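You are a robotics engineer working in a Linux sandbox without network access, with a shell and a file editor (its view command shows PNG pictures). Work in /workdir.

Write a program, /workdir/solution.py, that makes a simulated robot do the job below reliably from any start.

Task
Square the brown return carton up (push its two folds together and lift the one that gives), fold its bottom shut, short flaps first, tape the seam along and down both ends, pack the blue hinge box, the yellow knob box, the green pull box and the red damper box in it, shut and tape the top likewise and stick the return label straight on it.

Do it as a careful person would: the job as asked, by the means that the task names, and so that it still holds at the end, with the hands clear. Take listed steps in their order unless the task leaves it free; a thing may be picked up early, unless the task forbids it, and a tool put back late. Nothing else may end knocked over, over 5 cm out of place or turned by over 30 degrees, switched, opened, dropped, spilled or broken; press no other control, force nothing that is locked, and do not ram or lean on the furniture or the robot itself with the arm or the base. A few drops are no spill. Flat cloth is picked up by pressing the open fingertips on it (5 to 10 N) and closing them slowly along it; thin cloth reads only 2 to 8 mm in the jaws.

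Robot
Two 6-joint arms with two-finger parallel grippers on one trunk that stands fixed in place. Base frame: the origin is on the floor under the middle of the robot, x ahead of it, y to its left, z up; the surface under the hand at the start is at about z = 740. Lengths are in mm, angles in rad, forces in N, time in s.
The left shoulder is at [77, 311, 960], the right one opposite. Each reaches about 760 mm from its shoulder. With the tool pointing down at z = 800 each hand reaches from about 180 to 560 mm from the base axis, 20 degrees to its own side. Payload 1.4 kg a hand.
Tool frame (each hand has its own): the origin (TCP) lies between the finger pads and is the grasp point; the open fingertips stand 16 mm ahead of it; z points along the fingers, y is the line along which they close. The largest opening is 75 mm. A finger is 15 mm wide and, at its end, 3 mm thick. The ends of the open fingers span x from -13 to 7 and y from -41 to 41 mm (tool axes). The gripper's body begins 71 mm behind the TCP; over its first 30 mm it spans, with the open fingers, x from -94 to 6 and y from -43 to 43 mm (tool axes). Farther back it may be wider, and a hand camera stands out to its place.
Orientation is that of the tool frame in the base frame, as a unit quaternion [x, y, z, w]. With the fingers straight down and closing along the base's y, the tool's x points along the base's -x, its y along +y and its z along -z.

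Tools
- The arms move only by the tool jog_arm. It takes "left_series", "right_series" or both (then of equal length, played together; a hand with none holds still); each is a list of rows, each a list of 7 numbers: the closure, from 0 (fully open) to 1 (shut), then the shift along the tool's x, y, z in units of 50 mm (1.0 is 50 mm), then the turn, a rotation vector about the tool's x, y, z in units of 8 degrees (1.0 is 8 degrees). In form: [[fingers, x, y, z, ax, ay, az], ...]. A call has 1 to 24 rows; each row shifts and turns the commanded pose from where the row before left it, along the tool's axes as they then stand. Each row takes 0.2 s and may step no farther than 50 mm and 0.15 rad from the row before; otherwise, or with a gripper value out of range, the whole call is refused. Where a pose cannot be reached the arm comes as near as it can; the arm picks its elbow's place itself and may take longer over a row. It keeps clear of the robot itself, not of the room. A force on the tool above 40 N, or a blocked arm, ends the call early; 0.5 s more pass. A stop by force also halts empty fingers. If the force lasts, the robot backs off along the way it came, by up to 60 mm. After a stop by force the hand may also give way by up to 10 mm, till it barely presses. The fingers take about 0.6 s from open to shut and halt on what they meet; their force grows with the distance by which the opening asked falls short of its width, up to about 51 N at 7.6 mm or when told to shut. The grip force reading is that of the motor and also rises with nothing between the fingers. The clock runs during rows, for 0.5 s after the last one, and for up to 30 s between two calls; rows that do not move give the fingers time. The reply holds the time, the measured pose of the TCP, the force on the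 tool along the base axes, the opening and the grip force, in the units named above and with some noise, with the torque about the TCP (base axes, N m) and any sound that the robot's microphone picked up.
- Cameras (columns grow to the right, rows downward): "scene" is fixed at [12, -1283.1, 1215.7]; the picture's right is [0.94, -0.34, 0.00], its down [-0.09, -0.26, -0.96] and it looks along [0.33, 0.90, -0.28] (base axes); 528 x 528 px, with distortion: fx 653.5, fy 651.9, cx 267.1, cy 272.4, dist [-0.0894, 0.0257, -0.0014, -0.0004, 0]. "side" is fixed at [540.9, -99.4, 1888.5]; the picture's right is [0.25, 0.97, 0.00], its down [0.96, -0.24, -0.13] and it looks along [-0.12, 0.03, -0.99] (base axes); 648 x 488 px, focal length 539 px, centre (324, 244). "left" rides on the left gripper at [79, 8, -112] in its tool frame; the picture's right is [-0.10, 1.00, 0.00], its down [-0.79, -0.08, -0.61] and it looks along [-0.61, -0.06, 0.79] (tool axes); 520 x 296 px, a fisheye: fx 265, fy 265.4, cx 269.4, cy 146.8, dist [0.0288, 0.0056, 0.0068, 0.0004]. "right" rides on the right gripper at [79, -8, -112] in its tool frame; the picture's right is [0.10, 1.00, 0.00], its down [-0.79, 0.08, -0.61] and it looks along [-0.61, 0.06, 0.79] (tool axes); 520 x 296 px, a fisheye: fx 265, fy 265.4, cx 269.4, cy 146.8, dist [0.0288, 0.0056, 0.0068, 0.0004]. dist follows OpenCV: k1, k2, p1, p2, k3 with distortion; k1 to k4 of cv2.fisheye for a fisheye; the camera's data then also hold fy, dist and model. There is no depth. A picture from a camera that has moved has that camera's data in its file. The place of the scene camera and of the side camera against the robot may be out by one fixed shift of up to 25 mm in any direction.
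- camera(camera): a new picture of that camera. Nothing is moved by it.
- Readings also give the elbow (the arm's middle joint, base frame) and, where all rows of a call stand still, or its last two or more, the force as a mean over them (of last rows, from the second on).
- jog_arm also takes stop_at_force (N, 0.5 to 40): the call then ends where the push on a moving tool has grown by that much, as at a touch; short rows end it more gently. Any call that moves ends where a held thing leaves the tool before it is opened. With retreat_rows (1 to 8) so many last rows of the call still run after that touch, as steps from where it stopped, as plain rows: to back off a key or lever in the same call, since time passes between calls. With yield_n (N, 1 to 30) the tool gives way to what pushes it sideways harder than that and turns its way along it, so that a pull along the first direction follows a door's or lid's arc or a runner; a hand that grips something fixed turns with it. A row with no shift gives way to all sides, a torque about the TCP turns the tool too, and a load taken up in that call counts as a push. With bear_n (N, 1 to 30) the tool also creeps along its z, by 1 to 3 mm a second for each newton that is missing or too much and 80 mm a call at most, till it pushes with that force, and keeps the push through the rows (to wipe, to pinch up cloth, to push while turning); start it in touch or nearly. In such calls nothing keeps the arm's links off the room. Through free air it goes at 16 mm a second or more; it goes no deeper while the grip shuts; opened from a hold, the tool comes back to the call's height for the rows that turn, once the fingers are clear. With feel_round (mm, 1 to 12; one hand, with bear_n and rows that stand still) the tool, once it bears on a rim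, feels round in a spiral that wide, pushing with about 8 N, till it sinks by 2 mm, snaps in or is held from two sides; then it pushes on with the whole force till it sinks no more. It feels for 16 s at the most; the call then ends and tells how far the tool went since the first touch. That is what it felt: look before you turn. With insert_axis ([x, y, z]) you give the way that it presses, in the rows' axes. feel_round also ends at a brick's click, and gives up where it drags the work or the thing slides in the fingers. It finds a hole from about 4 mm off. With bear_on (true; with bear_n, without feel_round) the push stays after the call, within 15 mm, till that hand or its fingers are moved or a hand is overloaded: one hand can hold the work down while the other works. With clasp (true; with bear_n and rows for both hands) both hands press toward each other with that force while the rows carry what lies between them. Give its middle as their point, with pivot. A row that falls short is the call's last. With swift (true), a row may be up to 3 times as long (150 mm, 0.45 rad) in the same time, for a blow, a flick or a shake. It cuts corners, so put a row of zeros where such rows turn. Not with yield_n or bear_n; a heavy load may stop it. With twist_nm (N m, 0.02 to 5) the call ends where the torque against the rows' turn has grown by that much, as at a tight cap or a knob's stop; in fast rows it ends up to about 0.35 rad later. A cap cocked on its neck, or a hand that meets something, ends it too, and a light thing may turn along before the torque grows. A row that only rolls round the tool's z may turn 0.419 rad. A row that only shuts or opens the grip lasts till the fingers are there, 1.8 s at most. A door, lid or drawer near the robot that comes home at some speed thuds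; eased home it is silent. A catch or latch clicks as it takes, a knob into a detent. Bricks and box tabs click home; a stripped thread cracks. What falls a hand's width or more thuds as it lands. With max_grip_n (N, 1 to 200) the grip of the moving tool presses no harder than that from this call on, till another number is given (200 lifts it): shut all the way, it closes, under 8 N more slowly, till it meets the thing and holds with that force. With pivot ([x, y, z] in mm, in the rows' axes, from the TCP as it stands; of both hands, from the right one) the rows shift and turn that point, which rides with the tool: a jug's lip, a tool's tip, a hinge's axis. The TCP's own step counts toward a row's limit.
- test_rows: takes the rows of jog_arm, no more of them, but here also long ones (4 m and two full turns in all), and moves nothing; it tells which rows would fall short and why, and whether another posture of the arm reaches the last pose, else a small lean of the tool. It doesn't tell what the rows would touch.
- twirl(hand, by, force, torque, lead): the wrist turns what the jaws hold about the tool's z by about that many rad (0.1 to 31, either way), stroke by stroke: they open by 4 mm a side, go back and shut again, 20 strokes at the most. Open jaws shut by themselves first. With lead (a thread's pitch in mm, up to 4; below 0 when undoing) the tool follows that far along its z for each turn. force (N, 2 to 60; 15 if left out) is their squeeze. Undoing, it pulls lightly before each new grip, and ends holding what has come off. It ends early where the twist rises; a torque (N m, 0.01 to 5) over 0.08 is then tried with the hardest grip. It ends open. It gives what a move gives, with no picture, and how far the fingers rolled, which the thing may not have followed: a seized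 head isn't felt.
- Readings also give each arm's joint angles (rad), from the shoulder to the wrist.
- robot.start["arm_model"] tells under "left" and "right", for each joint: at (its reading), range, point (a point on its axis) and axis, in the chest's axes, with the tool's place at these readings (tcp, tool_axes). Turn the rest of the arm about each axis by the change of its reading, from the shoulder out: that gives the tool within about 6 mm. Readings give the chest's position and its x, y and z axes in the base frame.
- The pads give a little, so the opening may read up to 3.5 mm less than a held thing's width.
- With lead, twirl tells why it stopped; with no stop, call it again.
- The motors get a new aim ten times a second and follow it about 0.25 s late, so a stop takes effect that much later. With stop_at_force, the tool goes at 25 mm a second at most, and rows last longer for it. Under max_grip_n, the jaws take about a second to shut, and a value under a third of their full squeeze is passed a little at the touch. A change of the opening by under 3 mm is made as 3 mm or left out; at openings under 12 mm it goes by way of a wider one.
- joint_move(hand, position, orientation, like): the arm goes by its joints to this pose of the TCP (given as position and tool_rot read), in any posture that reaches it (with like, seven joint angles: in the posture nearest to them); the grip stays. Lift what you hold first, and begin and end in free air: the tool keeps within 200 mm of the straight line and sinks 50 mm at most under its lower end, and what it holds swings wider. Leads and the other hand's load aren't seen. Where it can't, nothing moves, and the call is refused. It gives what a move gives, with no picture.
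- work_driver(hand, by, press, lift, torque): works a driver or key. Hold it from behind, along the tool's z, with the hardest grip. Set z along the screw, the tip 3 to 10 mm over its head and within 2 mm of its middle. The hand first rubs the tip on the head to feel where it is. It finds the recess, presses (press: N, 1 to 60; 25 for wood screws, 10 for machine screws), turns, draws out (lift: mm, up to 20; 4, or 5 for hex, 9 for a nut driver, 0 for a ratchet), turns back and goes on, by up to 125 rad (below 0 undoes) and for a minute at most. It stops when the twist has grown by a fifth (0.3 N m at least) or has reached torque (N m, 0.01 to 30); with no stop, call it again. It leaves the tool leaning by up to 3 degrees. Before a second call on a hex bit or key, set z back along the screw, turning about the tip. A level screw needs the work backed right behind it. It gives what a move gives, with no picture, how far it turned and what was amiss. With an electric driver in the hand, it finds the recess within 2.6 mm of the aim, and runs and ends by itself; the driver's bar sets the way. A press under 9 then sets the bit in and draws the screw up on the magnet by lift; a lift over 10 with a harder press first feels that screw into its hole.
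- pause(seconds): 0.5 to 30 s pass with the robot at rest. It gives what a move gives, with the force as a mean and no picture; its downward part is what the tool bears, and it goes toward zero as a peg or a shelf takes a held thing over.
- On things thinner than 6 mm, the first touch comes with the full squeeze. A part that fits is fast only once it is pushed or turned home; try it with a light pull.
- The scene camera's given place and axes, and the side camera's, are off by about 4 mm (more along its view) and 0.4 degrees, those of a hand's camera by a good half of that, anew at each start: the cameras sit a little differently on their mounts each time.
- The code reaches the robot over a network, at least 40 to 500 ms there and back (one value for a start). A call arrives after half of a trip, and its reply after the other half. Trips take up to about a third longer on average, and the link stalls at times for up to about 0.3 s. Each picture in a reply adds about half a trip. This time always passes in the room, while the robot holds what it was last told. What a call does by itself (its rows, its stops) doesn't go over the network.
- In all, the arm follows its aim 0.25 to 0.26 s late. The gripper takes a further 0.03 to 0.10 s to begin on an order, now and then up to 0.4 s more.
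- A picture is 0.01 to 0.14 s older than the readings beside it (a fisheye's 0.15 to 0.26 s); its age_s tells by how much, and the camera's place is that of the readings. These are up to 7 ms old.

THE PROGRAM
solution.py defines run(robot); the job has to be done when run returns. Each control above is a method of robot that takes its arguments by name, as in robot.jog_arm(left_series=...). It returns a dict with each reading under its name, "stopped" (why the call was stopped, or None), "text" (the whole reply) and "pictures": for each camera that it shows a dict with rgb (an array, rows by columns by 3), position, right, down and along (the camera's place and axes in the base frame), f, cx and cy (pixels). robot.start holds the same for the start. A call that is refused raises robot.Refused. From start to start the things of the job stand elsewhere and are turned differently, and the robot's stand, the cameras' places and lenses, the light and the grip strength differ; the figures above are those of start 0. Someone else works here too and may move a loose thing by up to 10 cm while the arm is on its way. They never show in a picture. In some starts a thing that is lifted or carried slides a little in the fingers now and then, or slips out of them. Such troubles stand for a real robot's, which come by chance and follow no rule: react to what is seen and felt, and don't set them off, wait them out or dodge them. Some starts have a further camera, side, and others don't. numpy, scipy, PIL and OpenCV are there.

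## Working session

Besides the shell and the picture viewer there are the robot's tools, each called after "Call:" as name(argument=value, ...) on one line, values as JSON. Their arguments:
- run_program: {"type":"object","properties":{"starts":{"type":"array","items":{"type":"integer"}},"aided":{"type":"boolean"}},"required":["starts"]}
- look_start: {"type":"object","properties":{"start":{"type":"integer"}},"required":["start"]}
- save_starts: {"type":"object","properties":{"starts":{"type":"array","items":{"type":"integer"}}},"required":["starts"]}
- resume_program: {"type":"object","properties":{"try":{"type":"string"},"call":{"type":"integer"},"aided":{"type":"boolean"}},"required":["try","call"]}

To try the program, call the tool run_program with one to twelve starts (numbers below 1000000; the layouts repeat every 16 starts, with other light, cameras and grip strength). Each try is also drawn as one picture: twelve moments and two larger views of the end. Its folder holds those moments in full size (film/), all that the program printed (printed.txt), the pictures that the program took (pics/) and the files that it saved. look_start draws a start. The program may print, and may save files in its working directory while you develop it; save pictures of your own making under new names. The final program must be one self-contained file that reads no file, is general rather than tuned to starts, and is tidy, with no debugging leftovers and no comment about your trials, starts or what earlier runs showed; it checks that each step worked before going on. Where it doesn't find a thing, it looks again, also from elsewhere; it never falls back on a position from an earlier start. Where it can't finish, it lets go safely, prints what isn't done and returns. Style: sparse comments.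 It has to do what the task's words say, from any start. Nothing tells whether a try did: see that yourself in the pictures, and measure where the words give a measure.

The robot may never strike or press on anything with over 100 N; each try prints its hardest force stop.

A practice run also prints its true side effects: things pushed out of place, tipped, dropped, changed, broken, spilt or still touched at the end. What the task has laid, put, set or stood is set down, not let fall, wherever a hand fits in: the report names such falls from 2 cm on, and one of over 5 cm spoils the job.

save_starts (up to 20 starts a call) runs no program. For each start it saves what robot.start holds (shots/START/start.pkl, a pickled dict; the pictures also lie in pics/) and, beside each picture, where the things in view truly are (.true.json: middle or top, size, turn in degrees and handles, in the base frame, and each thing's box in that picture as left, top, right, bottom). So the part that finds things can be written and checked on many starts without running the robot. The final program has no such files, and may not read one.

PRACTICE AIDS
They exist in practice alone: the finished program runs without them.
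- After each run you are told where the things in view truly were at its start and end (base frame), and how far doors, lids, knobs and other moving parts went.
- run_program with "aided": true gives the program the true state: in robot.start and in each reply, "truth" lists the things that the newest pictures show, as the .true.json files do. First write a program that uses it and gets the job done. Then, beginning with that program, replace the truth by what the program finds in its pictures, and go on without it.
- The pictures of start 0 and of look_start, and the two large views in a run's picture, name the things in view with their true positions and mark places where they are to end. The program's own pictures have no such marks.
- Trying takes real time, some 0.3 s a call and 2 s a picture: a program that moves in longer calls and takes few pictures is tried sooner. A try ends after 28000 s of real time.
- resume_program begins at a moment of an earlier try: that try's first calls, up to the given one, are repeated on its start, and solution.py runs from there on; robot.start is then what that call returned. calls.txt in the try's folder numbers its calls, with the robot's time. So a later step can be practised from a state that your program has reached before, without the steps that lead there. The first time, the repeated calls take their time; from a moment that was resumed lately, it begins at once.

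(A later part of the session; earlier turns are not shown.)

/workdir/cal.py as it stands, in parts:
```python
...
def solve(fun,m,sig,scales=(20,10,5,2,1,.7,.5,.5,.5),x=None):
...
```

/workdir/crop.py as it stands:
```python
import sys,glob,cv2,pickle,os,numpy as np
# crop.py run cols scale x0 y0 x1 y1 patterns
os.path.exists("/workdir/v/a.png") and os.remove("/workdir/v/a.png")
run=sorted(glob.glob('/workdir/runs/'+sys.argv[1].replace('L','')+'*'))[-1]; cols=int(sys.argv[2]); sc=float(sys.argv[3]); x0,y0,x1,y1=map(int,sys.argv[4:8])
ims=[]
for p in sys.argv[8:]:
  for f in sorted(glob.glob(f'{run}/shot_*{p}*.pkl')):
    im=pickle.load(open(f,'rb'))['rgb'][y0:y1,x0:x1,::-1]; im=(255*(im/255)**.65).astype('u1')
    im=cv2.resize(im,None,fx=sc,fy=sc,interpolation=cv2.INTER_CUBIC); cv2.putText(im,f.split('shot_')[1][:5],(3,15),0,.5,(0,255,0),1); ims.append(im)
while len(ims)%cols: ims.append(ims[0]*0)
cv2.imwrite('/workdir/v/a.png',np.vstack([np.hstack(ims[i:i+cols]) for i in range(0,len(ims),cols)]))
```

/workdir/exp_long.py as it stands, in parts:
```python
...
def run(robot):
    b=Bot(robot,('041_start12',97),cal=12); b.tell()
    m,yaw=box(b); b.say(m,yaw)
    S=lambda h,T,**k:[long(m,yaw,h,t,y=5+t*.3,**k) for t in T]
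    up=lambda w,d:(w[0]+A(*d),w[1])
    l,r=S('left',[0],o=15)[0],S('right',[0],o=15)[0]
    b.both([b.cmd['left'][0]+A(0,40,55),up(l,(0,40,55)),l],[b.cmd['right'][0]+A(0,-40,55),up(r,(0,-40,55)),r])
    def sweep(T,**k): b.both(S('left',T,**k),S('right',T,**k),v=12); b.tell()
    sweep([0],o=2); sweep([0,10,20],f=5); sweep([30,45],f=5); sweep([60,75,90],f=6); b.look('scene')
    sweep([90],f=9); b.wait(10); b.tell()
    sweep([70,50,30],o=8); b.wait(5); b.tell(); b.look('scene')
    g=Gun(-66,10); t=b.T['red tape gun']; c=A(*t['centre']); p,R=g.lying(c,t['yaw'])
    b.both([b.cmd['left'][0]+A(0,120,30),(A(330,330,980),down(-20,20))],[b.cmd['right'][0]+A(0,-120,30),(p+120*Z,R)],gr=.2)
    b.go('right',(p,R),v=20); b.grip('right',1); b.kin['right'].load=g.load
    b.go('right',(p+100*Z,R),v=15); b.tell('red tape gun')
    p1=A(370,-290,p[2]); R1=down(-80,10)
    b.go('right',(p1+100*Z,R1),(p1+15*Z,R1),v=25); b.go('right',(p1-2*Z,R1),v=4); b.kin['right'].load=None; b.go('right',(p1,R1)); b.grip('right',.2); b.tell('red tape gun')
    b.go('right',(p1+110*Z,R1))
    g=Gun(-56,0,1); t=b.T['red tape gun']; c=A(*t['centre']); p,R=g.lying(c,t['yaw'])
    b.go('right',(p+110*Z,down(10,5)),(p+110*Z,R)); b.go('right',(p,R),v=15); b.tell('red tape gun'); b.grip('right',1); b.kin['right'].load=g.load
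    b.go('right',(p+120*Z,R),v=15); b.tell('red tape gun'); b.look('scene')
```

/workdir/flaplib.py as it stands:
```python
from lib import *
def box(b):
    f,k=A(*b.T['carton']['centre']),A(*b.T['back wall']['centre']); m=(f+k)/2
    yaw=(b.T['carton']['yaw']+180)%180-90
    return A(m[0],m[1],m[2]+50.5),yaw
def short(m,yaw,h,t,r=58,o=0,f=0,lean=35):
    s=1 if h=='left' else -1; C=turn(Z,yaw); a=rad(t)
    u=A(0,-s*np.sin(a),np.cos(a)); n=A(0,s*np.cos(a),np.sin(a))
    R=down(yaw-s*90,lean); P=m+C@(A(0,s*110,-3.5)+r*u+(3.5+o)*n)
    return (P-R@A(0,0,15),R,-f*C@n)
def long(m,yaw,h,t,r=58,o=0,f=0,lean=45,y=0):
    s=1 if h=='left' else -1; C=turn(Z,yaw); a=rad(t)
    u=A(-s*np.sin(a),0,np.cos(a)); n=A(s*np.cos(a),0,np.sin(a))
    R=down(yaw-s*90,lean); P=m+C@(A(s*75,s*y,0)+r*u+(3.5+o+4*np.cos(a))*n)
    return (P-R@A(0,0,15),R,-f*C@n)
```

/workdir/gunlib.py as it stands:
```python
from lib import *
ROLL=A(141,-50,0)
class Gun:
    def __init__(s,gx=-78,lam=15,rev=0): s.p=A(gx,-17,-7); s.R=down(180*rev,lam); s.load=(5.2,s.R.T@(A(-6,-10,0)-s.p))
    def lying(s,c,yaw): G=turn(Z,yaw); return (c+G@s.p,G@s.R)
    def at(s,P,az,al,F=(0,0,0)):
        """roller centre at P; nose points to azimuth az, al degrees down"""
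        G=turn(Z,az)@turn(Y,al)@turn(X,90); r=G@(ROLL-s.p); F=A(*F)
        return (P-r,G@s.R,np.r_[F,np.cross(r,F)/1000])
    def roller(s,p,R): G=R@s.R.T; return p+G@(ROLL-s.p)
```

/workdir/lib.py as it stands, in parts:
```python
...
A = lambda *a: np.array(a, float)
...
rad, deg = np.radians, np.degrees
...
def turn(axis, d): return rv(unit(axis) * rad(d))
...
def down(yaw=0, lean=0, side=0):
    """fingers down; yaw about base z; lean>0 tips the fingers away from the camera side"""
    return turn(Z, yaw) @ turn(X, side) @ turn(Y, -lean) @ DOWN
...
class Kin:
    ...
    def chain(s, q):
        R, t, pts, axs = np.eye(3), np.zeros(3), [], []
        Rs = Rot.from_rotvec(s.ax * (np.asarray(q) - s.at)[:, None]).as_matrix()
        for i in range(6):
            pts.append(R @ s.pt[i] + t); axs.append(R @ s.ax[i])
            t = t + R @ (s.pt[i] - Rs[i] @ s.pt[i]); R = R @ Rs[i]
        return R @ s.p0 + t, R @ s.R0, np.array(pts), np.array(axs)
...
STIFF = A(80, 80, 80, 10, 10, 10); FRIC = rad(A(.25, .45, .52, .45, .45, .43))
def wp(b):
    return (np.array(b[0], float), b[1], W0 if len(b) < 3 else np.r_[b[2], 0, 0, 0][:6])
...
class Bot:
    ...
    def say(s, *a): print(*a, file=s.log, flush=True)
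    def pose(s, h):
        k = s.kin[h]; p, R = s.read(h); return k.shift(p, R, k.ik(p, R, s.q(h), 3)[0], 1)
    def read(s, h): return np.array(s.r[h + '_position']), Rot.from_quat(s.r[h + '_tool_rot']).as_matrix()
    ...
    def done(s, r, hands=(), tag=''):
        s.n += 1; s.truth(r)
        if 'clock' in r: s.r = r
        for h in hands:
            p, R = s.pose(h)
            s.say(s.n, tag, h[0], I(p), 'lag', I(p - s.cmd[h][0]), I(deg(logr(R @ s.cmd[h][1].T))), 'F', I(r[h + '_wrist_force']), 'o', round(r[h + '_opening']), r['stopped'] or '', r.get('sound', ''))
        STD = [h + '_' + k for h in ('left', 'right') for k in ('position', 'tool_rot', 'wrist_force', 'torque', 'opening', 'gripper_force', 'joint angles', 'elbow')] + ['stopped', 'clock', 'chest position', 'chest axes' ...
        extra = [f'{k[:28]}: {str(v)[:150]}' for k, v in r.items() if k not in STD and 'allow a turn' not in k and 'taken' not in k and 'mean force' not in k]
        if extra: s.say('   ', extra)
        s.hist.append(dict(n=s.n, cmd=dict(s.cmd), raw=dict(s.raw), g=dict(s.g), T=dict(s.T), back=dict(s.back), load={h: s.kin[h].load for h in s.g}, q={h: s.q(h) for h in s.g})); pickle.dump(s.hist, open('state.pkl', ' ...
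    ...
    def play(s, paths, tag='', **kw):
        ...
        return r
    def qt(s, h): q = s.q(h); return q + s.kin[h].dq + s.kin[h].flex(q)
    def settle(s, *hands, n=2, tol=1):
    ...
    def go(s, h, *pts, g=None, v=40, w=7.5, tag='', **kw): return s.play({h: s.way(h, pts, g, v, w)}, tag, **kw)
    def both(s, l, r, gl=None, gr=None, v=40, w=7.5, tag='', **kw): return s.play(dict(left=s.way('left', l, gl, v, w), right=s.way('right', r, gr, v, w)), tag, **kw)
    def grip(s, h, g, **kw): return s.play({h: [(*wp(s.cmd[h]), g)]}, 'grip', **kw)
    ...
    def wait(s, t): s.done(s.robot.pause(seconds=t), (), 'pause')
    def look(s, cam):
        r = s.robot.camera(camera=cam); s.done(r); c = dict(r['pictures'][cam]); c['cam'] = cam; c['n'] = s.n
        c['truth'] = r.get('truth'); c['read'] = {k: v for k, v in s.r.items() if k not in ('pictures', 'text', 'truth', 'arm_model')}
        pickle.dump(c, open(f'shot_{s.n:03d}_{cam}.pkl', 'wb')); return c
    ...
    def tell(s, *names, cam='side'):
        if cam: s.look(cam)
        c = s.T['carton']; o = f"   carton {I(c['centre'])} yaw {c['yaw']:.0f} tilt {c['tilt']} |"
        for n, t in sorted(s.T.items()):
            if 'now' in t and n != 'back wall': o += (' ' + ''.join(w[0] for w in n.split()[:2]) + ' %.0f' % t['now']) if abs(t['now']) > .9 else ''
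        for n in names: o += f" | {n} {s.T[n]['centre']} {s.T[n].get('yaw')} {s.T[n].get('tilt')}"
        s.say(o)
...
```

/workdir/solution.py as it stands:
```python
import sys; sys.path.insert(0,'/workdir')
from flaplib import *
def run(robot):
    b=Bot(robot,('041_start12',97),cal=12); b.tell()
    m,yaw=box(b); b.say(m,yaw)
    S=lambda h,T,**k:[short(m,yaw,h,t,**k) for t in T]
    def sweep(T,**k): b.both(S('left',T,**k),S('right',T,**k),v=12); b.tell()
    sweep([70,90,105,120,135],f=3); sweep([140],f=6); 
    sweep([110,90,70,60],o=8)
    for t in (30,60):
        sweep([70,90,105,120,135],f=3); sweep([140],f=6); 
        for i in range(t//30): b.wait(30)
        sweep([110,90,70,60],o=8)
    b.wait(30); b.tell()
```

Call:
resume_program(try="041_start12", call=97, aided=true)

```text
start 12: the program ran to its end; ended at 336 s after 24 calls; force stops 0; side effects: none; picture: runs/043_start12/film.png
truly, at the start (base frame, mm): brown return carton middle [430.0, 133.0, 742.0], turned -94.0 degrees; blue hinge box middle [457.0, 318.0, 759.0], turned 5.0 degrees; brown return carton inside top [386.0, 137.0, 818.0], turned -94.0 degrees; yellow knob box middle [555.0, 435.0, 759.0], turned 135.0 degrees; green pull box middle [685.0, 58.0, 755.0], turned -119.0 degrees; red damper box middle [673.0, 280.0, 754.0], turned -76.0 degrees; return label middle [547.0, -405.0, 815.0], turned -90.0 degrees; brown return carton back bottom flap middle [330.0, -9.0, 751.0], turned to 0.0 degrees (shut 90.0, open 0.0); brown return carton back wall middle [418.0, -16.0, 751.0], turned to 178.0 degrees (shut 90.0, open 0.0); brown return carton left bottom flap middle [348.0, 175.0, 748.0], turned to 0.0 degrees (shut 90.0, open 0.0); brown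 return carton left wall middle [433.0, 168.0, 748.0], turned to 2.0 degrees (shut 90.0, open 0.0); brown return carton front bottom flap middle [341.0, 140.0, 742.0], turned to 0.0 degrees (shut 90.0, open 0.0); brown return carton back top flap middle [507.0, -23.0, 751.0], turned to 0.0 degrees (shut 90.0, open 0.0); brown return carton left top flap middle [517.0, 162.0, 748.0], turned to 0.0 degrees (shut 90.0, open 0.0); brown return carton front top flap middle [519.0, 126.0, 742.0], turned to 0.0 degrees (shut 90.0, open 0.0); red tape gun middle [545.0, -205.0, 769.0], turned 24.0 degrees
truly, at the end (base frame, mm): brown return carton middle [329.0, -14.0, 866.0], turned -89.0 degrees; blue hinge box middle [458.0, 318.0, 759.0], turned 4.0 degrees; brown return carton inside top [406.0, -12.0, 911.0], turned -89.0 degrees; yellow knob box middle [555.0, 435.0, 759.0], turned 135.0 degrees; green pull box middle [685.0, 58.0, 755.0], turned -119.0 degrees; red damper box middle [673.0, 280.0, 754.0], turned -76.0 degrees; return label middle [547.0, -405.0, 815.0], turned -90.0 degrees; brown return carton left bottom flap middle [405.0, 60.0, 914.0], turned to 88.4 degrees (shut 90.0, open 0.0); brown return carton right bottom flap middle [408.0, -87.0, 914.0], turned to 89.1 degrees (shut 90.0, open 0.0); brown return carton back bottom flap middle [483.0, -13.0, 955.0], turned to 0.6 degrees (shut 90.0, open 0.0); brown return carton left wall middle [404.0, 99.0, 866.0], turned to 89.2 degrees (shut 90.0, open 0.0); brown return carton right wall middle [408.0, -125.0, 866.0], turned to 89.2 degrees (shut 90.0, open 0.0); brown return carton front bottom flap middle [329.0, -14.0, 955.0], turned to -0.0 degrees (shut 90.0, open 0.0); brown return carton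 back wall middle [483.0, -13.0, 866.0], turned to 90.8 degrees (shut 90.0, open 0.0); brown return carton left top flap middle [404.0, 99.0, 782.0], turned to 0.0 degrees (shut 90.0, open 0.0); brown return carton right top flap middle [408.0, -125.0, 782.0], turned to -0.0 degrees (shut 90.0, open 0.0)
truly, parts that move: brown return carton back bottom flap turns from 90 (shut) to 0 (open) degrees: 0 at the start, 0 to 0.7 on the way, 0.6 at the end; brown return carton back wall turns from 90 (shut) to 0 (open) degrees: 178 at the start, 90.7 to 178 on the way, 90.8 at the end; brown return carton left bottom flap turns from 90 (shut) to 0 (open) degrees: 0 at the start, 0 to 145.9 on the way, 88.4 at the end; brown return carton left wall turns from 90 (shut) to 0 (open) degrees: 2 at the start, 2 to 89.3 on the way, 89.2 at the end; brown return carton front bottom flap turns from 90 (shut) to 0 (open) degrees: 0 at the start, 0 to 0 on the way, -0 at the end; brown return carton back top flap turns from 90 (shut) to 0 (open) degrees: 0 at the start, 0 to 0 on the way, 0 at the end; brown return carton left top flap turns from 90 (shut) to 0 (open) degrees: 0 at the start, 0 to 0 on the way, 0 at the end; brown return carton front top flap turns from 90 (shut) to 0 (open) degrees: 0 at the start, 0 to 0 on the way, 0 at the end
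```

```bash
cd /workdir && ./ll
```

```text
 carton [327 -15 866] yaw -89 tilt 90 | lb 78 lw 89 rb 78 rw 89
[403.5 -15. 916.5] 1.0
99 l [401 62 884] lag [-1 2 -2] [0 0 0] F [0 -2 3] o 0 
99 r [406 -94 887] lag [1 -3 0] [-1 0 0] F [0 2 2] o 0 
 carton [327 -15 866] yaw -89 tilt 90 | lb 136 lw 89 rb 132 rw 89
101 l [401 69 878] lag [-1 5 -5] [1 1 0] F [0 -3 7] o 0 
101 r [402 -105 876] lag [-3 -11 -7] [-2 1 -1] F [0 4 3] o 0 
 carton [327 -15 866] yaw -89 tilt 90 | lb 145 lw 89 rb 147 rw 89
103 l [401 60 959] lag [-1 1 -5] [1 0 0] F [1 -1 -1] o 0 
103 r [406 -91 960] lag [1 -2 -4] [-1 1 0] F [-1 0 -1] o 0 
 carton [324 -15 866] yaw -89 tilt 90 | lb 84 lw 89 rb 84 rw 89
105 l [401 63 884] lag [-1 3 -3] [1 0 0] F [1 -2 2] o 0 
105 r [405 -95 885] lag [0 -5 -1] [-1 0 0] F [-1 1 3] o 0 
 carton [324 -15 866] yaw -89 tilt 90 | lb 139 lw 89 rb 134 rw 89
107 l [399 70 878] lag [-3 6 -5] [1 1 0] F [1 -5 6] o 0 
107 r [402 -105 876] lag [-3 -11 -7] [-2 1 -1] F [-1 4 2] o 0 
 carton [324 -15 866] yaw -89 tilt 90 | lb 146 lw 89 rb 147 rw 89
110 l [402 60 960] lag [-1 1 -5] [0 0 0] F [0 -1 0] o 0 
110 r [405 -91 961] lag [0 -2 -4] [-1 1 0] F [-1 0 0] o 0 
 carton [322 -15 866] yaw -89 tilt 90 | lb 88 lw 89 rb 89 rw 89
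112 l [400 63 883] lag [-2 3 -3] [1 0 0] F [0 -2 2] o 0 
112 r [404 -96 884] lag [-1 -5 -2] [-1 0 0] F [0 1 2] o 0 
 carton [322 -15 866] yaw -89 tilt 90 | lb 138 lw 89 rb 136 rw 89
114 l [398 70 878] lag [-4 7 -5] [2 1 0] F [1 -4 5] o 0 
114 r [402 -104 876] lag [-3 -11 -7] [-2 1 -1] F [0 3 3] o 0 
 carton [322 -14 866] yaw -89 tilt 90 | lb 146 lw 89 rb 147 rw 89
118 l [402 59 959] lag [0 0 -5] [0 1 0] F [-1 -1 -1] o 0 
118 r [405 -91 960] lag [0 -2 -4] [0 0 0] F [-2 -1 -2] o 0 
 carton [318 -14 866] yaw -89 tilt 90 | lb 88 lw 89 rb 89 rw 89
 carton [318 -14 866] yaw -89 tilt 90 | lb 88 lw 89 rb 89 rw 89
```

```bash
cd /workdir && sed -e "s/('041_start12',97)/('043_start12',118)/" -e "s/A(0,40,55)),l/A(0,40,40)),l/; s/up(l,(0,40,55))/up(l,(-5,30,35))/; s/y=5+t\*.3/y=2+max(0,t-45)*.5/" exp_long.py > solution.py && cat solution.py | head -12
```

```text
import sys; sys.path.insert(0,'/workdir')
from flaplib import *
from gunlib import *
def run(robot):
    b=Bot(robot,('043_start12',118),cal=12); b.tell()
    m,yaw=box(b); b.say(m,yaw)
    S=lambda h,T,**k:[long(m,yaw,h,t,y=2+max(0,t-45)*.5,**k) for t in T]
    up=lambda w,d:(w[0]+A(*d),w[1])
    l,r=S('left',[0],o=15)[0],S('right',[0],o=15)[0]
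    b.both([b.cmd['left'][0]+A(0,40,55),up(l,(-5,30,35)),l],[b.cmd['right'][0]+A(0,-40,55),up(r,(0,-40,55)),r])
    def sweep(T,**k): b.both(S('left',T,**k),S('right',T,**k),v=12); b.tell()
    sweep([0],o=2); sweep([0,10,20],f=5); sweep([30,45],f=5); sweep([60,75,90],f=6); b.look('scene')
```

Call:
resume_program(try="043_start12", call=118, aided=true)

```text
start 12: the program ran to its end; ended at 376 s after 39 calls; force stops 0; side effects: rc gun is still touched; picture: runs/044_start12/film.png
truly, at the start (base frame, mm): brown return carton middle [430.0, 133.0, 742.0], turned -94.0 degrees; blue hinge box middle [457.0, 318.0, 759.0], turned 5.0 degrees; brown return carton inside top [386.0, 137.0, 818.0], turned -94.0 degrees; yellow knob box middle [555.0, 435.0, 759.0], turned 135.0 degrees; green pull box middle [685.0, 58.0, 755.0], turned -119.0 degrees; red damper box middle [673.0, 280.0, 754.0], turned -76.0 degrees; return label middle [547.0, -405.0, 815.0], turned -90.0 degrees; brown return carton back bottom flap middle [330.0, -9.0, 751.0], turned to 0.0 degrees (shut 90.0, open 0.0); brown return carton back wall middle [418.0, -16.0, 751.0], turned to 178.0 degrees (shut 90.0, open 0.0); brown return carton left bottom flap middle [348.0, 175.0, 748.0], turned to 0.0 degrees (shut 90.0, open 0.0); brown return carton left wall middle [433.0, 168.0, 748.0], turned to 2.0 degrees (shut 90.0, open 0.0); brown return carton front bottom flap middle [341.0, 140.0, 742.0], turned to 0.0 degrees (shut 90.0, open 0.0); brown return carton back top flap middle [507.0, -23.0, 751.0], turned to 0.0 degrees (shut 90.0, open 0.0); brown return carton left top flap middle [517.0, 162.0, 748.0], turned to 0.0 degrees (shut 90.0, open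 0.0); brown return carton front top flap middle [519.0, 126.0, 742.0], turned to 0.0 degrees (shut 90.0, open 0.0); red tape gun middle [545.0, -205.0, 769.0], turned 24.0 degrees
truly, at the end (base frame, mm): brown return carton middle [286.0, -36.0, 866.0], turned -73.0 degrees; blue hinge box middle [458.0, 318.0, 759.0], turned 4.0 degrees; brown return carton inside top [359.0, -14.0, 911.0], turned -73.0 degrees; yellow knob box middle [555.0, 435.0, 759.0], turned 135.0 degrees; green pull box middle [685.0, 58.0, 755.0], turned -119.0 degrees; red damper box middle [673.0, 280.0, 754.0], turned -76.0 degrees; return label middle [547.0, -405.0, 815.0], turned -90.0 degrees; red tape gun middle [415.0, -346.0, 888.0], turned -79.0 degrees; brown return carton right wall middle [392.0, -125.0, 866.0], turned to 87.4 degrees (shut 90.0, open 0.0); brown return carton right top flap middle [392.0, -125.0, 782.0], turned to -0.0 degrees (shut 90.0, open 0.0); brown return carton right bottom flap middle [383.0, -88.0, 913.0], turned to 89.6 degrees (shut 90.0, open 0.0); label feeder middle [573.0, -404.0, 777.0], turned -90.0 degrees; brown return carton left wall middle [328.0, 90.0, 866.0], turned to 87.4 degrees (shut 90.0, open 0.0); brown return carton front bottom flap middle [315.0, -27.0, 940.0], turned to 53.2 degrees (shut 90.0, open 0.0); brown return carton left bottom flap middle [338.0, 53.0, 913.0], turned to 89.7 degrees (shut 90.0, open 0.0); brown return carton front top flap middle [287.0, -36.0, 778.0], turned to 1.6 degrees (shut 90.0, open 0.0)
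truly, parts that move: brown return carton back bottom flap turns from 90 (shut) to 0 (open) degrees: 0 at the start, 0 to 27.8 on the way, 12.4 at the end; brown return carton back wall turns from 90 (shut) to 0 (open) degrees: 178 at the start, 90.7 to 178 on the way, 92.6 at the end; brown return carton left bottom flap turns from 90 (shut) to 0 (open) degrees: 0 at the start, 0 to 145.9 on the way, 89.7 at the end; brown return carton left wall turns from 90 (shut) to 0 (open) degrees: 2 at the start, 2 to 89.3 on the way, 87.4 at the end; brown return carton front bottom flap turns from 90 (shut) to 0 (open) degrees: 0 at the start, 0 to 90.3 on the way, 53.2 at the end; brown return carton back top flap turns from 90 (shut) to 0 (open) degrees: 0 at the start, -1.2 to 1 on the way, -1.2 at the end; brown return carton left top flap turns from 90 (shut) to 0 (open) degrees: 0 at the start, 0 to 0 on the way, 0 at the end; brown return carton front top flap turns from 90 (shut) to 0 (open) degrees: 0 at the start, 0 to 8.5 on the way, 1.6 at the end
```

```bash
cd /workdir && ./ll; python3 crop.py L 3 1.3 200 60 528 400 '*scene*'
```

```text
 carton [318 -14 866] yaw -89 tilt 90 | lb 88 lw 89 rb 89 rw 89
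[395. -13.5 916.5] 1.0
120 l [492 0 988] lag [-1 0 3] [0 0 0] F [1 0 1] o 0 
120 r [299 -30 988] lag [1 -2 3] [0 0 0] F [-1 -1 0] o 0 
121 l [481 1 980] lag [2 1 -5] [1 0 0] F [4 0 2] o 0 
121 r [311 -30 985] lag [0 -2 0] [0 0 0] F [-2 0 -2] o 0 
 carton [317 -14 866] yaw -89 tilt 90 | bb 1 lb 88 lw 89 rb 89 rw 89
123 l [456 2 977] lag [-1 2 -8] [1 1 0] F [6 1 3] o 0 
123 r [330 -32 983] lag [-3 -5 -1] [-1 1 0] F [-7 -2 0] o 0 
 carton [316 -16 866] yaw -85 tilt 90 | bb 15 fb 13 lb 88 lw 87 rb 89 rw 87
125 l [448 2 974] lag [15 3 1] [0 -3 1] F [6 0 6] o 0 
125 r [345 -30 974] lag [-11 -3 1] [0 3 0] F [-8 -3 5] o 0 
 carton [316 -16 866] yaw -85 tilt 90 | bb 21 fb 30 lb 88 lw 87 rb 89 rw 87
127 l [435 18 942] lag [23 -4 12] [-1 -6 0] F [5 -2 8] o 0 
127 r [371 -50 927] lag [-7 -1 -4] [0 3 1] F [0 0 6] o 0 
 carton [295 -21 866] yaw -82 tilt 90 | bb 28 fb 90 ft 8 lb 90 lw 88 rb 90 rw 88
130 l [434 19 941] lag [22 -3 10] [-1 -6 1] F [3 -2 10] o 0 
130 r [375 -50 926] lag [-3 -1 -4] [0 1 0] F [1 1 8] o 0 
 carton [295 -21 866] yaw -82 tilt 90 | bb 28 fb 90 ft 8 lb 90 lw 88 rb 90 rw 88
 carton [295 -21 866] yaw -82 tilt 90 | bb 28 fb 90 ft 8 lb 90 lw 88 rb 90 rw 88
134 l [452 0 985] lag [-1 0 0] [0 0 0] F [-4 2 -2] o 0 
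134 r [337 -29 983] lag [0 -2 -2] [0 1 0] F [1 0 1] o 0 
 carton [275 -36 866] yaw -73 tilt 90 | bb 12 bt -1 fb 53 ft 2 lb 90 lw 87 rb 90 rw 87
 carton [275 -36 866] yaw -73 tilt 90 | bb 12 bt -1 fb 53 ft 2 lb 90 lw 87 rb 90 rw 87
139 l [330 330 979] lag [0 0 -1] [0 0 0] F [0 0 0] o 0 
139 r [481 -250 884] lag [0 -2 2] [0 0 0] F [-4 0 -1] o 60 
140 r [482 -249 764] lag [1 -2 2] [0 0 0] F [0 1 1] o 60 
141 grip r [482 -250 764] lag [1 -3 2] [0 0 0] F [0 0 3] o 22 
142 r [479 -251 859] lag [-2 -4 -3] [0 1 0] F [0 0 -4] o 22 
 carton [275 -36 866] yaw -73 tilt 90 | bb 12 bt -1 fb 53 ft 2 lb 90 lw 87 rb 90 rw 87 | red tape gun [530.0, -205.0, 861.0] 22.0 1
144 r [370 -292 779] lag [0 -2 2] [0 0 0] F [1 0 -4] o 22 
145 r [373 -296 766] lag [3 -6 6] [-1 -1 0] F [1 -1 1] o 22 
146 r [373 -296 766] lag [3 -6 4] [-1 -1 -1] F [1 1 2] o 22 
147 grip r [370 -295 764] lag [0 -5 2] [-1 0 0] F [-1 0 0] o 60 
 carton [275 -36 866] yaw -73 tilt 90 | bb 12 bt -1 fb 53 ft 2 lb 90 lw 87 rb 90 rw 87 | red tape gun [403.0, -347.0, 769.0] -80.0 0
149 r [369 -294 871] lag [-1 -4 -1] [-1 0 -1] F [-1 0 0] o 60 
151 r [374 -297 870] lag [-3 -2 -2] [0 1 0] F [3 1 0] o 60 
152 r [377 -296 762] lag [0 -1 0] [0 0 0] F [0 -2 0] o 60 
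 carton [275 -36 866] yaw -73 tilt 90 | bb 12 bt -1 fb 53 ft 2 lb 90 lw 87 rb 90 rw 87 | red tape gun [403.0, -347.0, 769.0] -80.0 0
154 grip r [374 -296 762] lag [-2 -1 0] [0 0 0] F [0 -1 4] o 22 
155 r [375 -296 881] lag [-1 -1 -1] [0 1 0] F [0 1 -5] o 22 
 carton [275 -36 866] yaw -73 tilt 90 | bb 12 bt -1 fb 53 ft 2 lb 90 lw 87 rb 90 rw 87 | red tape gun [404.0, -346.0, 888.0] -79.0 0
```

View /workdir/v/a.png

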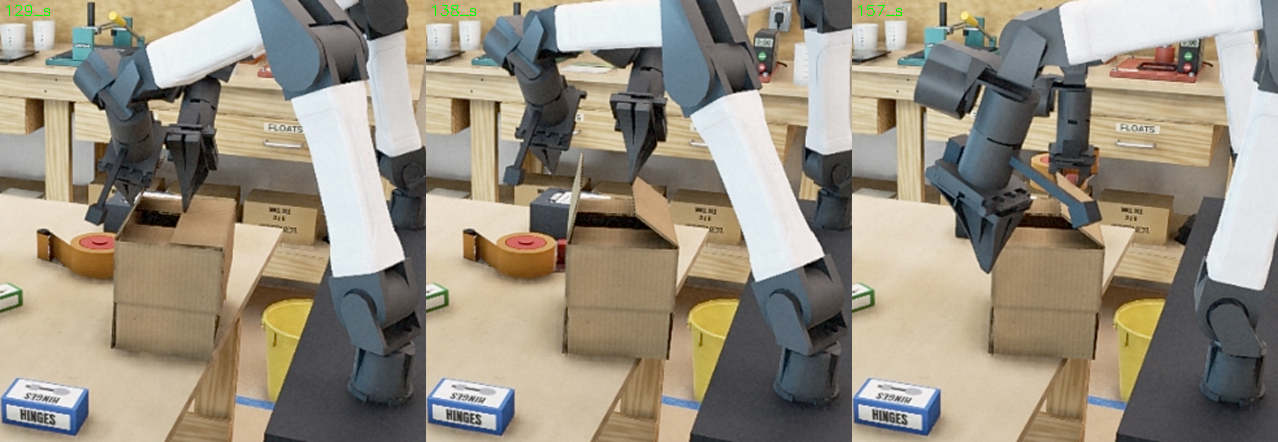

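```bash
cd /workdir && cat > solution.py <<'E'
import sys; sys.path.insert(0,'/workdir')
from flaplib import *
from gunlib import *
def run(robot):
    b=Bot(robot,('043_start12',118),cal=12); b.tell()
    m,yaw=box(b); b.say(m,yaw); C=turn(Z,yaw)
    up=lambda w,d:(w[0]+A(*d),w[1])
    RL=down(yaw-90,45); pin=(m+C@A(77,15,32),RL)
    r=long(m,yaw,'right',0,o=15,y=-5)
    b.both([b.cmd['left'][0]+A(0,60,45),up(pin,(0,60,75))],[b.cmd['right'][0]+A(0,-40,55),up(r,(0,-40,45)),r],gl=.5)
    b.go('left',pin,v=15); b.grip('left',1); b.tell()
    F=lambda f,t:(pin[0],RL,-f*np.cos(rad(t))*C@X)
    for T in ([0,10,20],[30,45],[60,75,90]):
        b.both([F(7,t) for t in T],[long(m,yaw,'right',t,f=7,y=-5+max(0,t-30)*.6) for t in T],v=12); b.tell()
    b.go('right',long(m,yaw,'right',90,f=15,y=31)); b.grip('left',.5); b.tell()
    m,yaw=box(b); l=long(m,yaw,'left',0,o=15,y=10)
    b.go('left',up(pin,(0,70,70)),v=20); b.go('left',up(l,(0,50,35)),l,g=1)
    for T in ([0,10,20],[30,45],[60,75,90]):
        b.go('left',*[long(m,yaw,'left',t,f=7,y=10+max(0,t-30)*.3) for t in T],v=12); b.tell()
    b.look('scene'); b.wait(15)
    b.both(*[[long(m,yaw,h,t,o=o,y=30) for t,o in((90,0),(75,0),(60,3),(40,15))] for h in ('left','right')],v=12); b.tell()
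    g=Gun(-66,10); t=b.T['red tape gun']; c=A(*t['centre']); p,R=g.lying(c,t['yaw'])
    b.both([b.cmd['left'][0]+A(0,120,20),(A(330,330,980),down(-20,20))],[b.cmd['right'][0]+A(0,-150,20),(p+160*Z,R)],gr=.2)
    b.go('right',(p,R),v=20); b.grip('right',1); b.kin['right'].load=g.load
    b.go('right',(p+100*Z,R),v=15); b.tell('red tape gun')
    p1=A(370,-300,p[2]); R1=down(-80,10)
    b.go('right',(p1+100*Z,R1),(p1+15*Z,R1),v=25); b.go('right',(p1-2*Z,R1),v=4); b.kin['right'].load=None; b.go('right',(p1,R1)); b.grip('right',.2); b.tell('red tape gun')
    b.go('right',(p1+110*Z,R1))
    g=Gun(-56,12,1); t=b.T['red tape gun']; c=A(*t['centre']); p,R=g.lying(c,t['yaw'])
    b.go('right',(p+110*Z,down(10,5)),(p+110*Z,R)); b.go('right',(p,R),v=15); b.tell('red tape gun'); b.grip('right',1); b.kin['right'].load=g.load
    b.go('right',(p+120*Z,R),v=15); b.tell('red tape gun'); b.look('scene')
E
```

```text
(no output)
```

Call:
resume_program(try="043_start12", call=118, aided=true)

```text
start 12: the program ran to its end; ended at 389 s after 45 calls; force stops 0; side effects: rc gun is still touched; picture: runs/045_start12/film.png
truly, at the start (base frame, mm): brown return carton middle [430.0, 133.0, 742.0], turned -94.0 degrees; blue hinge box middle [457.0, 318.0, 759.0], turned 5.0 degrees; brown return carton inside top [386.0, 137.0, 818.0], turned -94.0 degrees; yellow knob box middle [555.0, 435.0, 759.0], turned 135.0 degrees; green pull box middle [685.0, 58.0, 755.0], turned -119.0 degrees; red damper box middle [673.0, 280.0, 754.0], turned -76.0 degrees; return label middle [547.0, -405.0, 815.0], turned -90.0 degrees; brown return carton back bottom flap middle [330.0, -9.0, 751.0], turned to 0.0 degrees (shut 90.0, open 0.0); brown return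 carton back wall middle [418.0, -16.0, 751.0], turned to 178.0 degrees (shut 90.0, open 0.0); brown return carton left bottom flap middle [348.0, 175.0, 748.0], turned to 0.0 degrees (shut 90.0, open 0.0); brown return carton left wall middle [433.0, 168.0, 748.0], turned to 2.0 degrees (shut 90.0, open 0.0); brown return carton front bottom flap middle [341.0, 140.0, 742.0], turned to 0.0 degrees (shut 90.0, open 0.0); brown return carton back top flap middle [507.0, -23.0, 751.0], turned to 0.0 degrees (shut 90.0, open 0.0); brown return carton left top flap middle [517.0, 162.0, 748.0], turned to 0.0 degrees (shut 90.0, open 0.0); brown return carton front top flap middle [519.0, 126.0, 742.0], turned to 0.0 degrees (shut 90.0, open 0.0); red tape gun middle [545.0, -205.0, 769.0], turned 24.0 degrees
truly, at the end (base frame, mm): brown return carton middle [304.0, -45.0, 866.0], turned -77.0 degrees; blue hinge box middle [458.0, 318.0, 759.0], turned 4.0 degrees; brown return carton inside top [379.0, -27.0, 911.0], turned -77.0 degrees; yellow knob box middle [555.0, 435.0, 759.0], turned 135.0 degrees; green pull box middle [685.0, 58.0, 755.0], turned -119.0 degrees; red damper box middle [673.0, 280.0, 754.0], turned -76.0 degrees; return label middle [547.0, -405.0, 815.0], turned -90.0 degrees; red tape gun middle [416.0, -356.0, 886.0], turned -80.0 degrees; brown return carton right wall middle [405.0, -135.0, 866.0], turned to 90.4 degrees (shut 90.0, open 0.0); brown return carton right top flap middle [405.0, -135.0, 781.0], turned to 0.0 degrees (shut 90.0, open 0.0); brown return carton right bottom flap middle [396.0, -98.0, 914.0], turned to 89.0 degrees (shut 90.0, open 0.0); label feeder middle [573.0, -404.0, 777.0], turned -90.0 degrees; brown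 return carton front bottom flap middle [332.0, -38.0, 942.0], turned to 48.6 degrees (shut 90.0, open 0.0); brown return carton left wall middle [353.0, 82.0, 866.0], turned to 90.4 degrees (shut 90.0, open 0.0); brown return carton front top flap middle [310.0, -44.0, 778.0], turned to 7.7 degrees (shut 90.0, open 0.0); brown return carton left bottom flap middle [362.0, 45.0, 914.0], turned to 88.3 degrees (shut 90.0, open 0.0)
truly, parts that move: brown return carton back bottom flap turns from 90 (shut) to 0 (open) degrees: 0 at the start, 0 to 29.8 on the way, 15.1 at the end; brown return carton back wall turns from 90 (shut) to 0 (open) degrees: 178 at the start, 87.6 to 178 on the way, 89.6 at the end; brown return carton left bottom flap turns from 90 (shut) to 0 (open) degrees: 0 at the start, 0 to 90.2 on the way, 88.3 at the end; brown return carton left wall turns from 90 (shut) to 0 (open) degrees: 2 at the start, 2 to 92.4 on the way, 90.4 at the end; brown return carton front bottom flap turns from 90 (shut) to 0 (open) degrees: 0 at the start, 0 to 90.3 on the way, 48.6 at the end; brown return carton back top flap turns from 90 (shut) to 0 (open) degrees: 0 at the start, 0 to 2.6 on the way, 0.9 at the end; brown return carton left top flap turns from 90 (shut) to 0 (open) degrees: 0 at the start, 0 to 0 on the way, 0 at the end; brown return carton front top flap turns from 90 (shut) to 0 (open) degrees: 0 at the start, -1.1 to 18.6 on the way, 7.7 at the end
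```

```bash
cd /workdir && ./ll; python3 crop.py L 3 1.3 200 60 528 400 '*scene*'
```

```text
 carton [318 -14 866] yaw -89 tilt 90 | lb 88 lw 89 rb 89 rw 89
[395. -13.5 916.5] 1.0
120 l [470 63 1024] lag [-1 0 0] [0 0 0] F [-2 1 -1] o 38 
120 r [299 -22 987] lag [2 -1 2] [0 0 0] F [-1 0 0] o 0 
121 l [471 3 950] lag [-1 1 2] [0 -1 0] F [-1 1 1] o 38 
122 grip l [471 3 949] lag [-1 0 0] [0 0 0] F [-2 1 2] o 3 
 carton [320 -14 866] yaw -89 tilt 90 | bb 1 bt 1 lb 88 lw 89 rb 89 rw 89
124 l [466 2 948] lag [-5 -1 0] [0 1 0] F [5 2 1] o 3 
124 r [335 -22 985] lag [2 -2 1] [0 0 0] F [-7 -1 3] o 0 
 carton [317 -12 868] yaw -88 tilt 91 | bb 2 fb 15 lb 88 lw 87 rb 89 rw 87
126 l [469 2 948] lag [-2 -1 0] [0 0 0] F [3 2 2] o 3 
126 r [352 -26 976] lag [-4 3 3] [1 1 1] F [-7 0 4] o 0 
 carton [320 -16 866] yaw -88 tilt 90 | bb 2 bt 3 fb 32 lb 88 lw 89 rb 89 rw 89
128 l [474 2 949] lag [3 0 0] [0 -1 0] F [-1 0 2] o 3 
128 r [373 -57 929] lag [-6 -2 -2] [0 2 0] F [1 0 6] o 0 
 carton [324 -26 866] yaw -88 tilt 90 | bb 2 bt 2 fb 88 ft -1 lb 90 lw 92 rb 90 rw 92
130 r [373 -58 925] lag [-6 -2 -5] [0 2 0] F [-1 -1 14] o 0 
131 grip l [475 3 949] lag [3 0 0] [0 -1 0] F [0 0 0] o 38 
 carton [324 -26 866] yaw -88 tilt 90 | bb 1 bt 2 fb 90 ft -1 lb 90 lw 92 rb 90 rw 92
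133 l [472 74 1012] lag [0 1 -6] [0 1 0] F [0 -1 -2] o 38 
134 l [496 3 987] lag [-2 -1 2] [0 0 0] F [0 1 2] o 0 
135 l [444 2 977] lag [-18 -1 -7] [1 4 -1] F [7 -1 4] o 0 
 carton [301 -27 864] yaw -88 tilt 89 | bb 12 bt 2 fb 90 ft 15 lb 90 lw 92 rb 90 rw 92
137 l [433 3 972] lag [-6 -3 -1] [0 1 0] F [6 -2 6] o 0 
 carton [297 -27 863] yaw -88 tilt 89 | bb 18 bt 2 fb 90 ft 18 lb 90 lw 92 rb 90 rw 92
139 l [436 12 946] lag [19 -7 16] [-2 -6 0] F [4 -1 10] o 0 
 carton [296 -27 862] yaw -88 tilt 89 | bb 29 bt 2 fb 90 ft 19 lb 90 lw 92 rb 90 rw 92
143 l [453 23 986] lag [-1 0 0] [0 0 0] F [-2 1 0] o 0 
143 r [349 -65 983] lag [1 -2 -2] [0 1 0] F [3 1 1] o 0 
 carton [293 -45 866] yaw -77 tilt 90 | bb 15 fb 49 ft 8 lb 88 lw 90 rb 89 rw 90
145 l [329 330 978] lag [-1 0 -2] [0 0 0] F [1 0 1] o 0 
145 r [480 -249 924] lag [0 -2 2] [0 0 0] F [-2 0 0] o 60 
146 r [482 -249 765] lag [1 -1 3] [0 0 0] F [0 0 0] o 60 
147 grip r [481 -249 765] lag [0 -1 3] [0 0 0] F [0 0 4] o 22 
148 r [480 -249 859] lag [-1 -2 -3] [0 1 0] F [0 0 -6] o 22 
 carton [293 -45 866] yaw -77 tilt 90 | bb 15 fb 49 ft 8 lb 88 lw 90 rb 89 rw 90 | red tape gun [531.0, -205.0, 861.0] 22.0 1
150 r [370 -302 779] lag [0 -2 2] [0 0 0] F [0 1 -3] o 22 
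151 r [373 -306 766] lag [3 -6 6] [-1 -1 0] F [0 0 2] o 22 
152 r [373 -306 766] lag [3 -6 4] [-1 0 0] F [0 1 2] o 22 
153 grip r [373 -306 766] lag [3 -6 4] [-1 -1 0] F [0 1 1] o 60 
 carton [293 -45 866] yaw -77 tilt 90 | bb 15 fb 49 ft 8 lb 88 lw 90 rb 89 rw 90 | red tape gun [404.0, -357.0, 769.0] -80.0 0
155 r [368 -304 870] lag [-2 -4 -2] [-1 0 0] F [-1 0 -1] o 60 
157 r [376 -307 870] lag [-2 -2 -2] [0 1 0] F [1 -1 0] o 60 
158 r [378 -307 762] lag [0 -3 0] [0 0 0] F [1 0 0] o 60 
 carton [293 -45 866] yaw -77 tilt 90 | bb 15 fb 49 ft 8 lb 88 lw 90 rb 89 rw 90 | red tape gun [404.0, -357.0, 769.0] -80.0 0
160 grip r [376 -307 763] lag [-2 -2 1] [0 0 0] F [0 1 4] o 22 
161 r [376 -307 881] lag [-2 -2 -1] [0 1 0] F [1 0 -5] o 22 
 carton [293 -45 866] yaw -77 tilt 90 | bb 15 fb 49 ft 8 lb 88 lw 90 rb 89 rw 90 | red tape gun [405.0, -356.0, 886.0] -80.0 0
```

View /workdir/v/a.png

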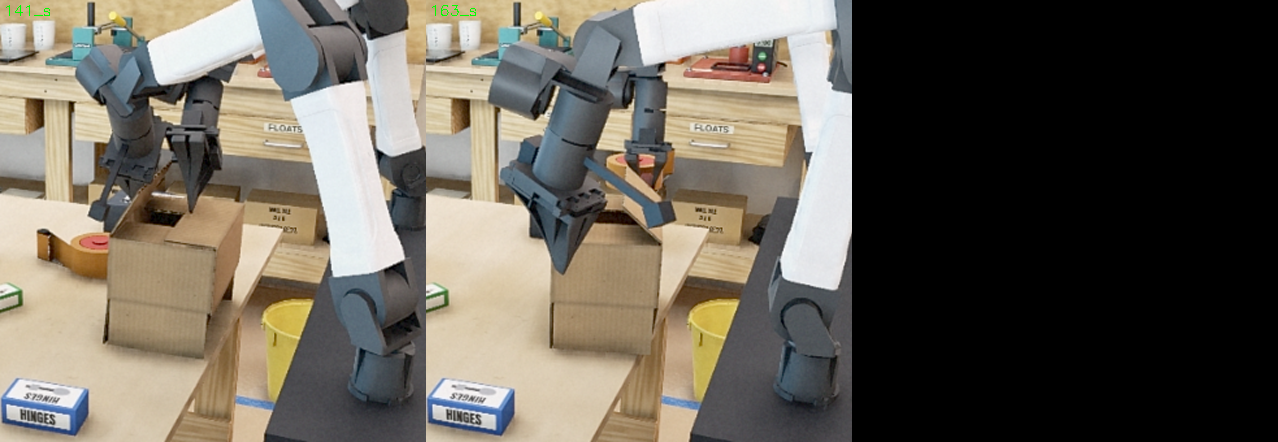

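```bash
cd /workdir && python3 - <<'E'
s=open('lib.py').read()
s=s.replace("""    def qt(s, h):""","""    def give(s, h):
        a, B, pts, ax = s.kin[h].chain(s.qd[h]); Jv = np.cross(ax, a - pts); return Jv.T @ (Jv / STIFF[:, None]) / 1000
    def track(s, paths, free={}, most=14, gain=.7, bias=None, tag='track'):
        bias = bias or {}
        for h in paths: bias.setdefault(h, np.zeros(3))
        n = max(map(len, paths.values()))
        for i in range(n):
            aim = {h: wp(P[min(i, len(P) - 1)]) for h, P in paths.items()}
            s.quiet = i % 4 != 3 and i < n - 1
            r = s.play({h: [(p, R, w + np.r_[bias[h], 0, 0, 0], s.g[h])] for h, (p, R, w) in aim.items()}, tag); s.quiet = False
            if r['stopped']: break
            for h in aim:
                P = np.eye(3) if h not in free else np.linalg.svd(np.atleast_2d(free[h]))[2][len(np.atleast_2d(free[h])):]
                d = P.T @ np.linalg.solve(P @ s.give(h) @ P.T + .3 * np.eye(len(P)), P @ (aim[h][0] - s.pose(h)[0]))
                f = bias[h] + gain * d; bias[h] = f * min(1, most / (np.linalg.norm(f) + 1e-9))
        return bias
    quiet = False
    def qt(s, h):""")
s=s.replace("""        for h in hands:
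            p, R = s.pose(h)
            s.say""","""        for h in () if s.quiet else hands:
            p, R = s.pose(h)
            s.say""")
s=s.replace("and 'mean force' not in k]","and 'mean force' not in k and 'stops so far' not in k and 'stopped in' not in k]")
open('lib.py','w').write(s)
s=open('solution.py').read()
i=s.index("    F=lambda f,t:"); j=s.index("    b.look('scene'); b.wait(15)")
s=s[:i]+"""    T=list(range(0,91,5)); f=lambda t:np.interp(t,[0,10,30,60],[0,7,7,5])
    b.go('right',long(m,yaw,'right',0,y=-10,o=2))
    b.track(dict(left=[(*pin,-f(t)*np.cos(rad(t))*C@X) for t in T],right=[long(m,yaw,'right',t,f=f(t),y=-10) for t in T])); b.tell()
    hold=long(m,yaw,'right',90,f=14,y=30,r=50)
    b.both([pin],[long(m,yaw,'right',t,o=o,y=-10) for t,o in((90,0),(70,0),(45,5))]+[long(m,yaw,'right',45,o=8,y=30,r=50)]+[long(m,yaw,'right',t,f=7,y=30,r=50) for t in (50,70,90)]+[hold],v=12); b.grip('left',.5); b.tell()
    m,yaw=box(b); l=long(m,yaw,'left',0,o=15,y=-10)
    b.go('left',up(pin,(0,70,70)),v=20); b.go('left',up(l,(0,50,35)),l,long(m,yaw,'left',0,o=2,y=-10),g=1)
    hold=(b.pose('right')[0],*hold[1:])
    b.track(dict(right=[(*hold[:2],hold[2]+f(t)*np.cos(rad(t))*C@X) for t in T],left=[long(m,yaw,'left',t,f=f(t),y=-10) for t in T]),dict(right=Z)); b.tell()
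"""+s[j:]
s=s.replace("[[long(m,yaw,h,t,o=o,y=30) for t,o in((90,0),(75,0),(60,3),(40,15))] for h in ('left','right')]","[[long(m,yaw,h,t,o=o,y=y,r=r) for t,o in((90,0),(75,0),(60,3),(40,20))] for h,y,r in (('left',-10,58),('right',30,50))]")
open('solution.py','w').write(s)
E
```

```text
(no output)
```

Call:
resume_program(try="043_start12", call=118, aided=true)

```text
start 12: the program ran to its end; ended at 425 s after 74 calls; force stops 0; side effects: none; picture: runs/046_start12/film.png
truly, at the start (base frame, mm): brown return carton middle [430.0, 133.0, 742.0], turned -94.0 degrees; blue hinge box middle [457.0, 318.0, 759.0], turned 5.0 degrees; brown return carton inside top [386.0, 137.0, 818.0], turned -94.0 degrees; yellow knob box middle [555.0, 435.0, 759.0], turned 135.0 degrees; green pull box middle [685.0, 58.0, 755.0], turned -119.0 degrees; red damper box middle [673.0, 280.0, 754.0], turned -76.0 degrees; return label middle [547.0, -405.0, 815.0], turned -90.0 degrees; brown return carton back bottom flap middle [330.0, -9.0, 751.0], turned to 0.0 degrees (shut 90.0, open 0.0); brown return carton back wall middle [418.0, -16.0, 751.0], turned to 178.0 degrees (shut 90.0, open 0.0); brown return carton left bottom flap middle [348.0, 175.0, 748.0], turned to 0.0 degrees (shut 90.0, open 0.0); brown return carton left wall middle [433.0, 168.0, 748.0], turned to 2.0 degrees (shut 90.0, open 0.0); brown return carton front bottom flap middle [341.0, 140.0, 742.0], turned to 0.0 degrees (shut 90.0, open 0.0); brown return carton back top flap middle [507.0, -23.0, 751.0], turned to 0.0 degrees (shut 90.0, open 0.0); brown return carton left top flap middle [517.0, 162.0, 748.0], turned to 0.0 degrees (shut 90.0, open 0.0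); brown return carton front top flap middle [519.0, 126.0, 742.0], turned to 0.0 degrees (shut 90.0, open 0.0); red tape gun middle [545.0, -205.0, 769.0], turned 24.0 degrees
truly, at the end (base frame, mm): brown return carton middle [269.0, -44.0, 861.0], turned -78.0 degrees; blue hinge box middle [458.0, 318.0, 759.0], turned 4.0 degrees; brown return carton inside top [342.0, -28.0, 909.0], turned -78.0 degrees; yellow knob box middle [555.0, 435.0, 759.0], turned 135.0 degrees; green pull box middle [685.0, 58.0, 755.0], turned -119.0 degrees; red damper box middle [673.0, 280.0, 754.0], turned -76.0 degrees; return label middle [547.0, -405.0, 815.0], turned -90.0 degrees; brown return carton right wall middle [369.0, -140.0, 865.0], turned to 87.4 degrees (shut 90.0, open 0.0); red tape gun middle [550.0, -217.0, 769.0], turned 21.0 degrees; brown return carton right bottom flap middle [360.0, -103.0, 909.0], turned to 93.7 degrees (shut 90.0, open 0.0); brown return carton right top flap middle [372.0, -139.0, 780.0], turned to 1.7 degrees (shut 90.0, open 0.0); label feeder middle [573.0, -404.0, 777.0], turned -90.0 degrees; brown return carton back wall middle [420.0, -17.0, 867.0], turned to 92.6 degrees (shut 90.0, open 0.0); brown return carton back bottom flap middle [415.0, -18.0, 956.0], turned to 2.8 degrees (shut 90.0, open 0.0); brown return carton back top flap middle [425.0, -17.0, 779.0], turned to -1.4 degrees (shut 90.0, open 0.0); brown return carton front bottom flap middle [296.0, -38.0, 936.0], turned to 53.0 degrees (shut 90.0, open 0.0)
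truly, parts that move: brown return carton back bottom flap turns from 90 (shut) to 0 (open) degrees: 0 at the start, 0 to 15.9 on the way, 2.8 at the end; brown return carton back wall turns from 90 (shut) to 0 (open) degrees: 178 at the start, 90.8 to 178 on the way, 92.6 at the end; brown return carton left bottom flap turns from 90 (shut) to 0 (open) degrees: 0 at the start, 0 to 90 on the way, 89.1 at the end; brown return carton left wall turns from 90 (shut) to 0 (open) degrees: 2 at the start, 2 to 89.2 on the way, 87.4 at the end; brown return carton front bottom flap turns from 90 (shut) to 0 (open) degrees: 0 at the start, 0 to 90.3 on the way, 53 at the end; brown return carton back top flap turns from 90 (shut) to 0 (open) degrees: 0 at the start, -2.6 to 2.3 on the way, -1.4 at the end; brown return carton left top flap turns from 90 (shut) to 0 (open) degrees: 0 at the start, 0 to 0 on the way, 0 at the end; brown return carton front top flap turns from 90 (shut) to 0 (open) degrees: 0 at the start, -2 to 7.8 on the way, 1.1 at the end
```

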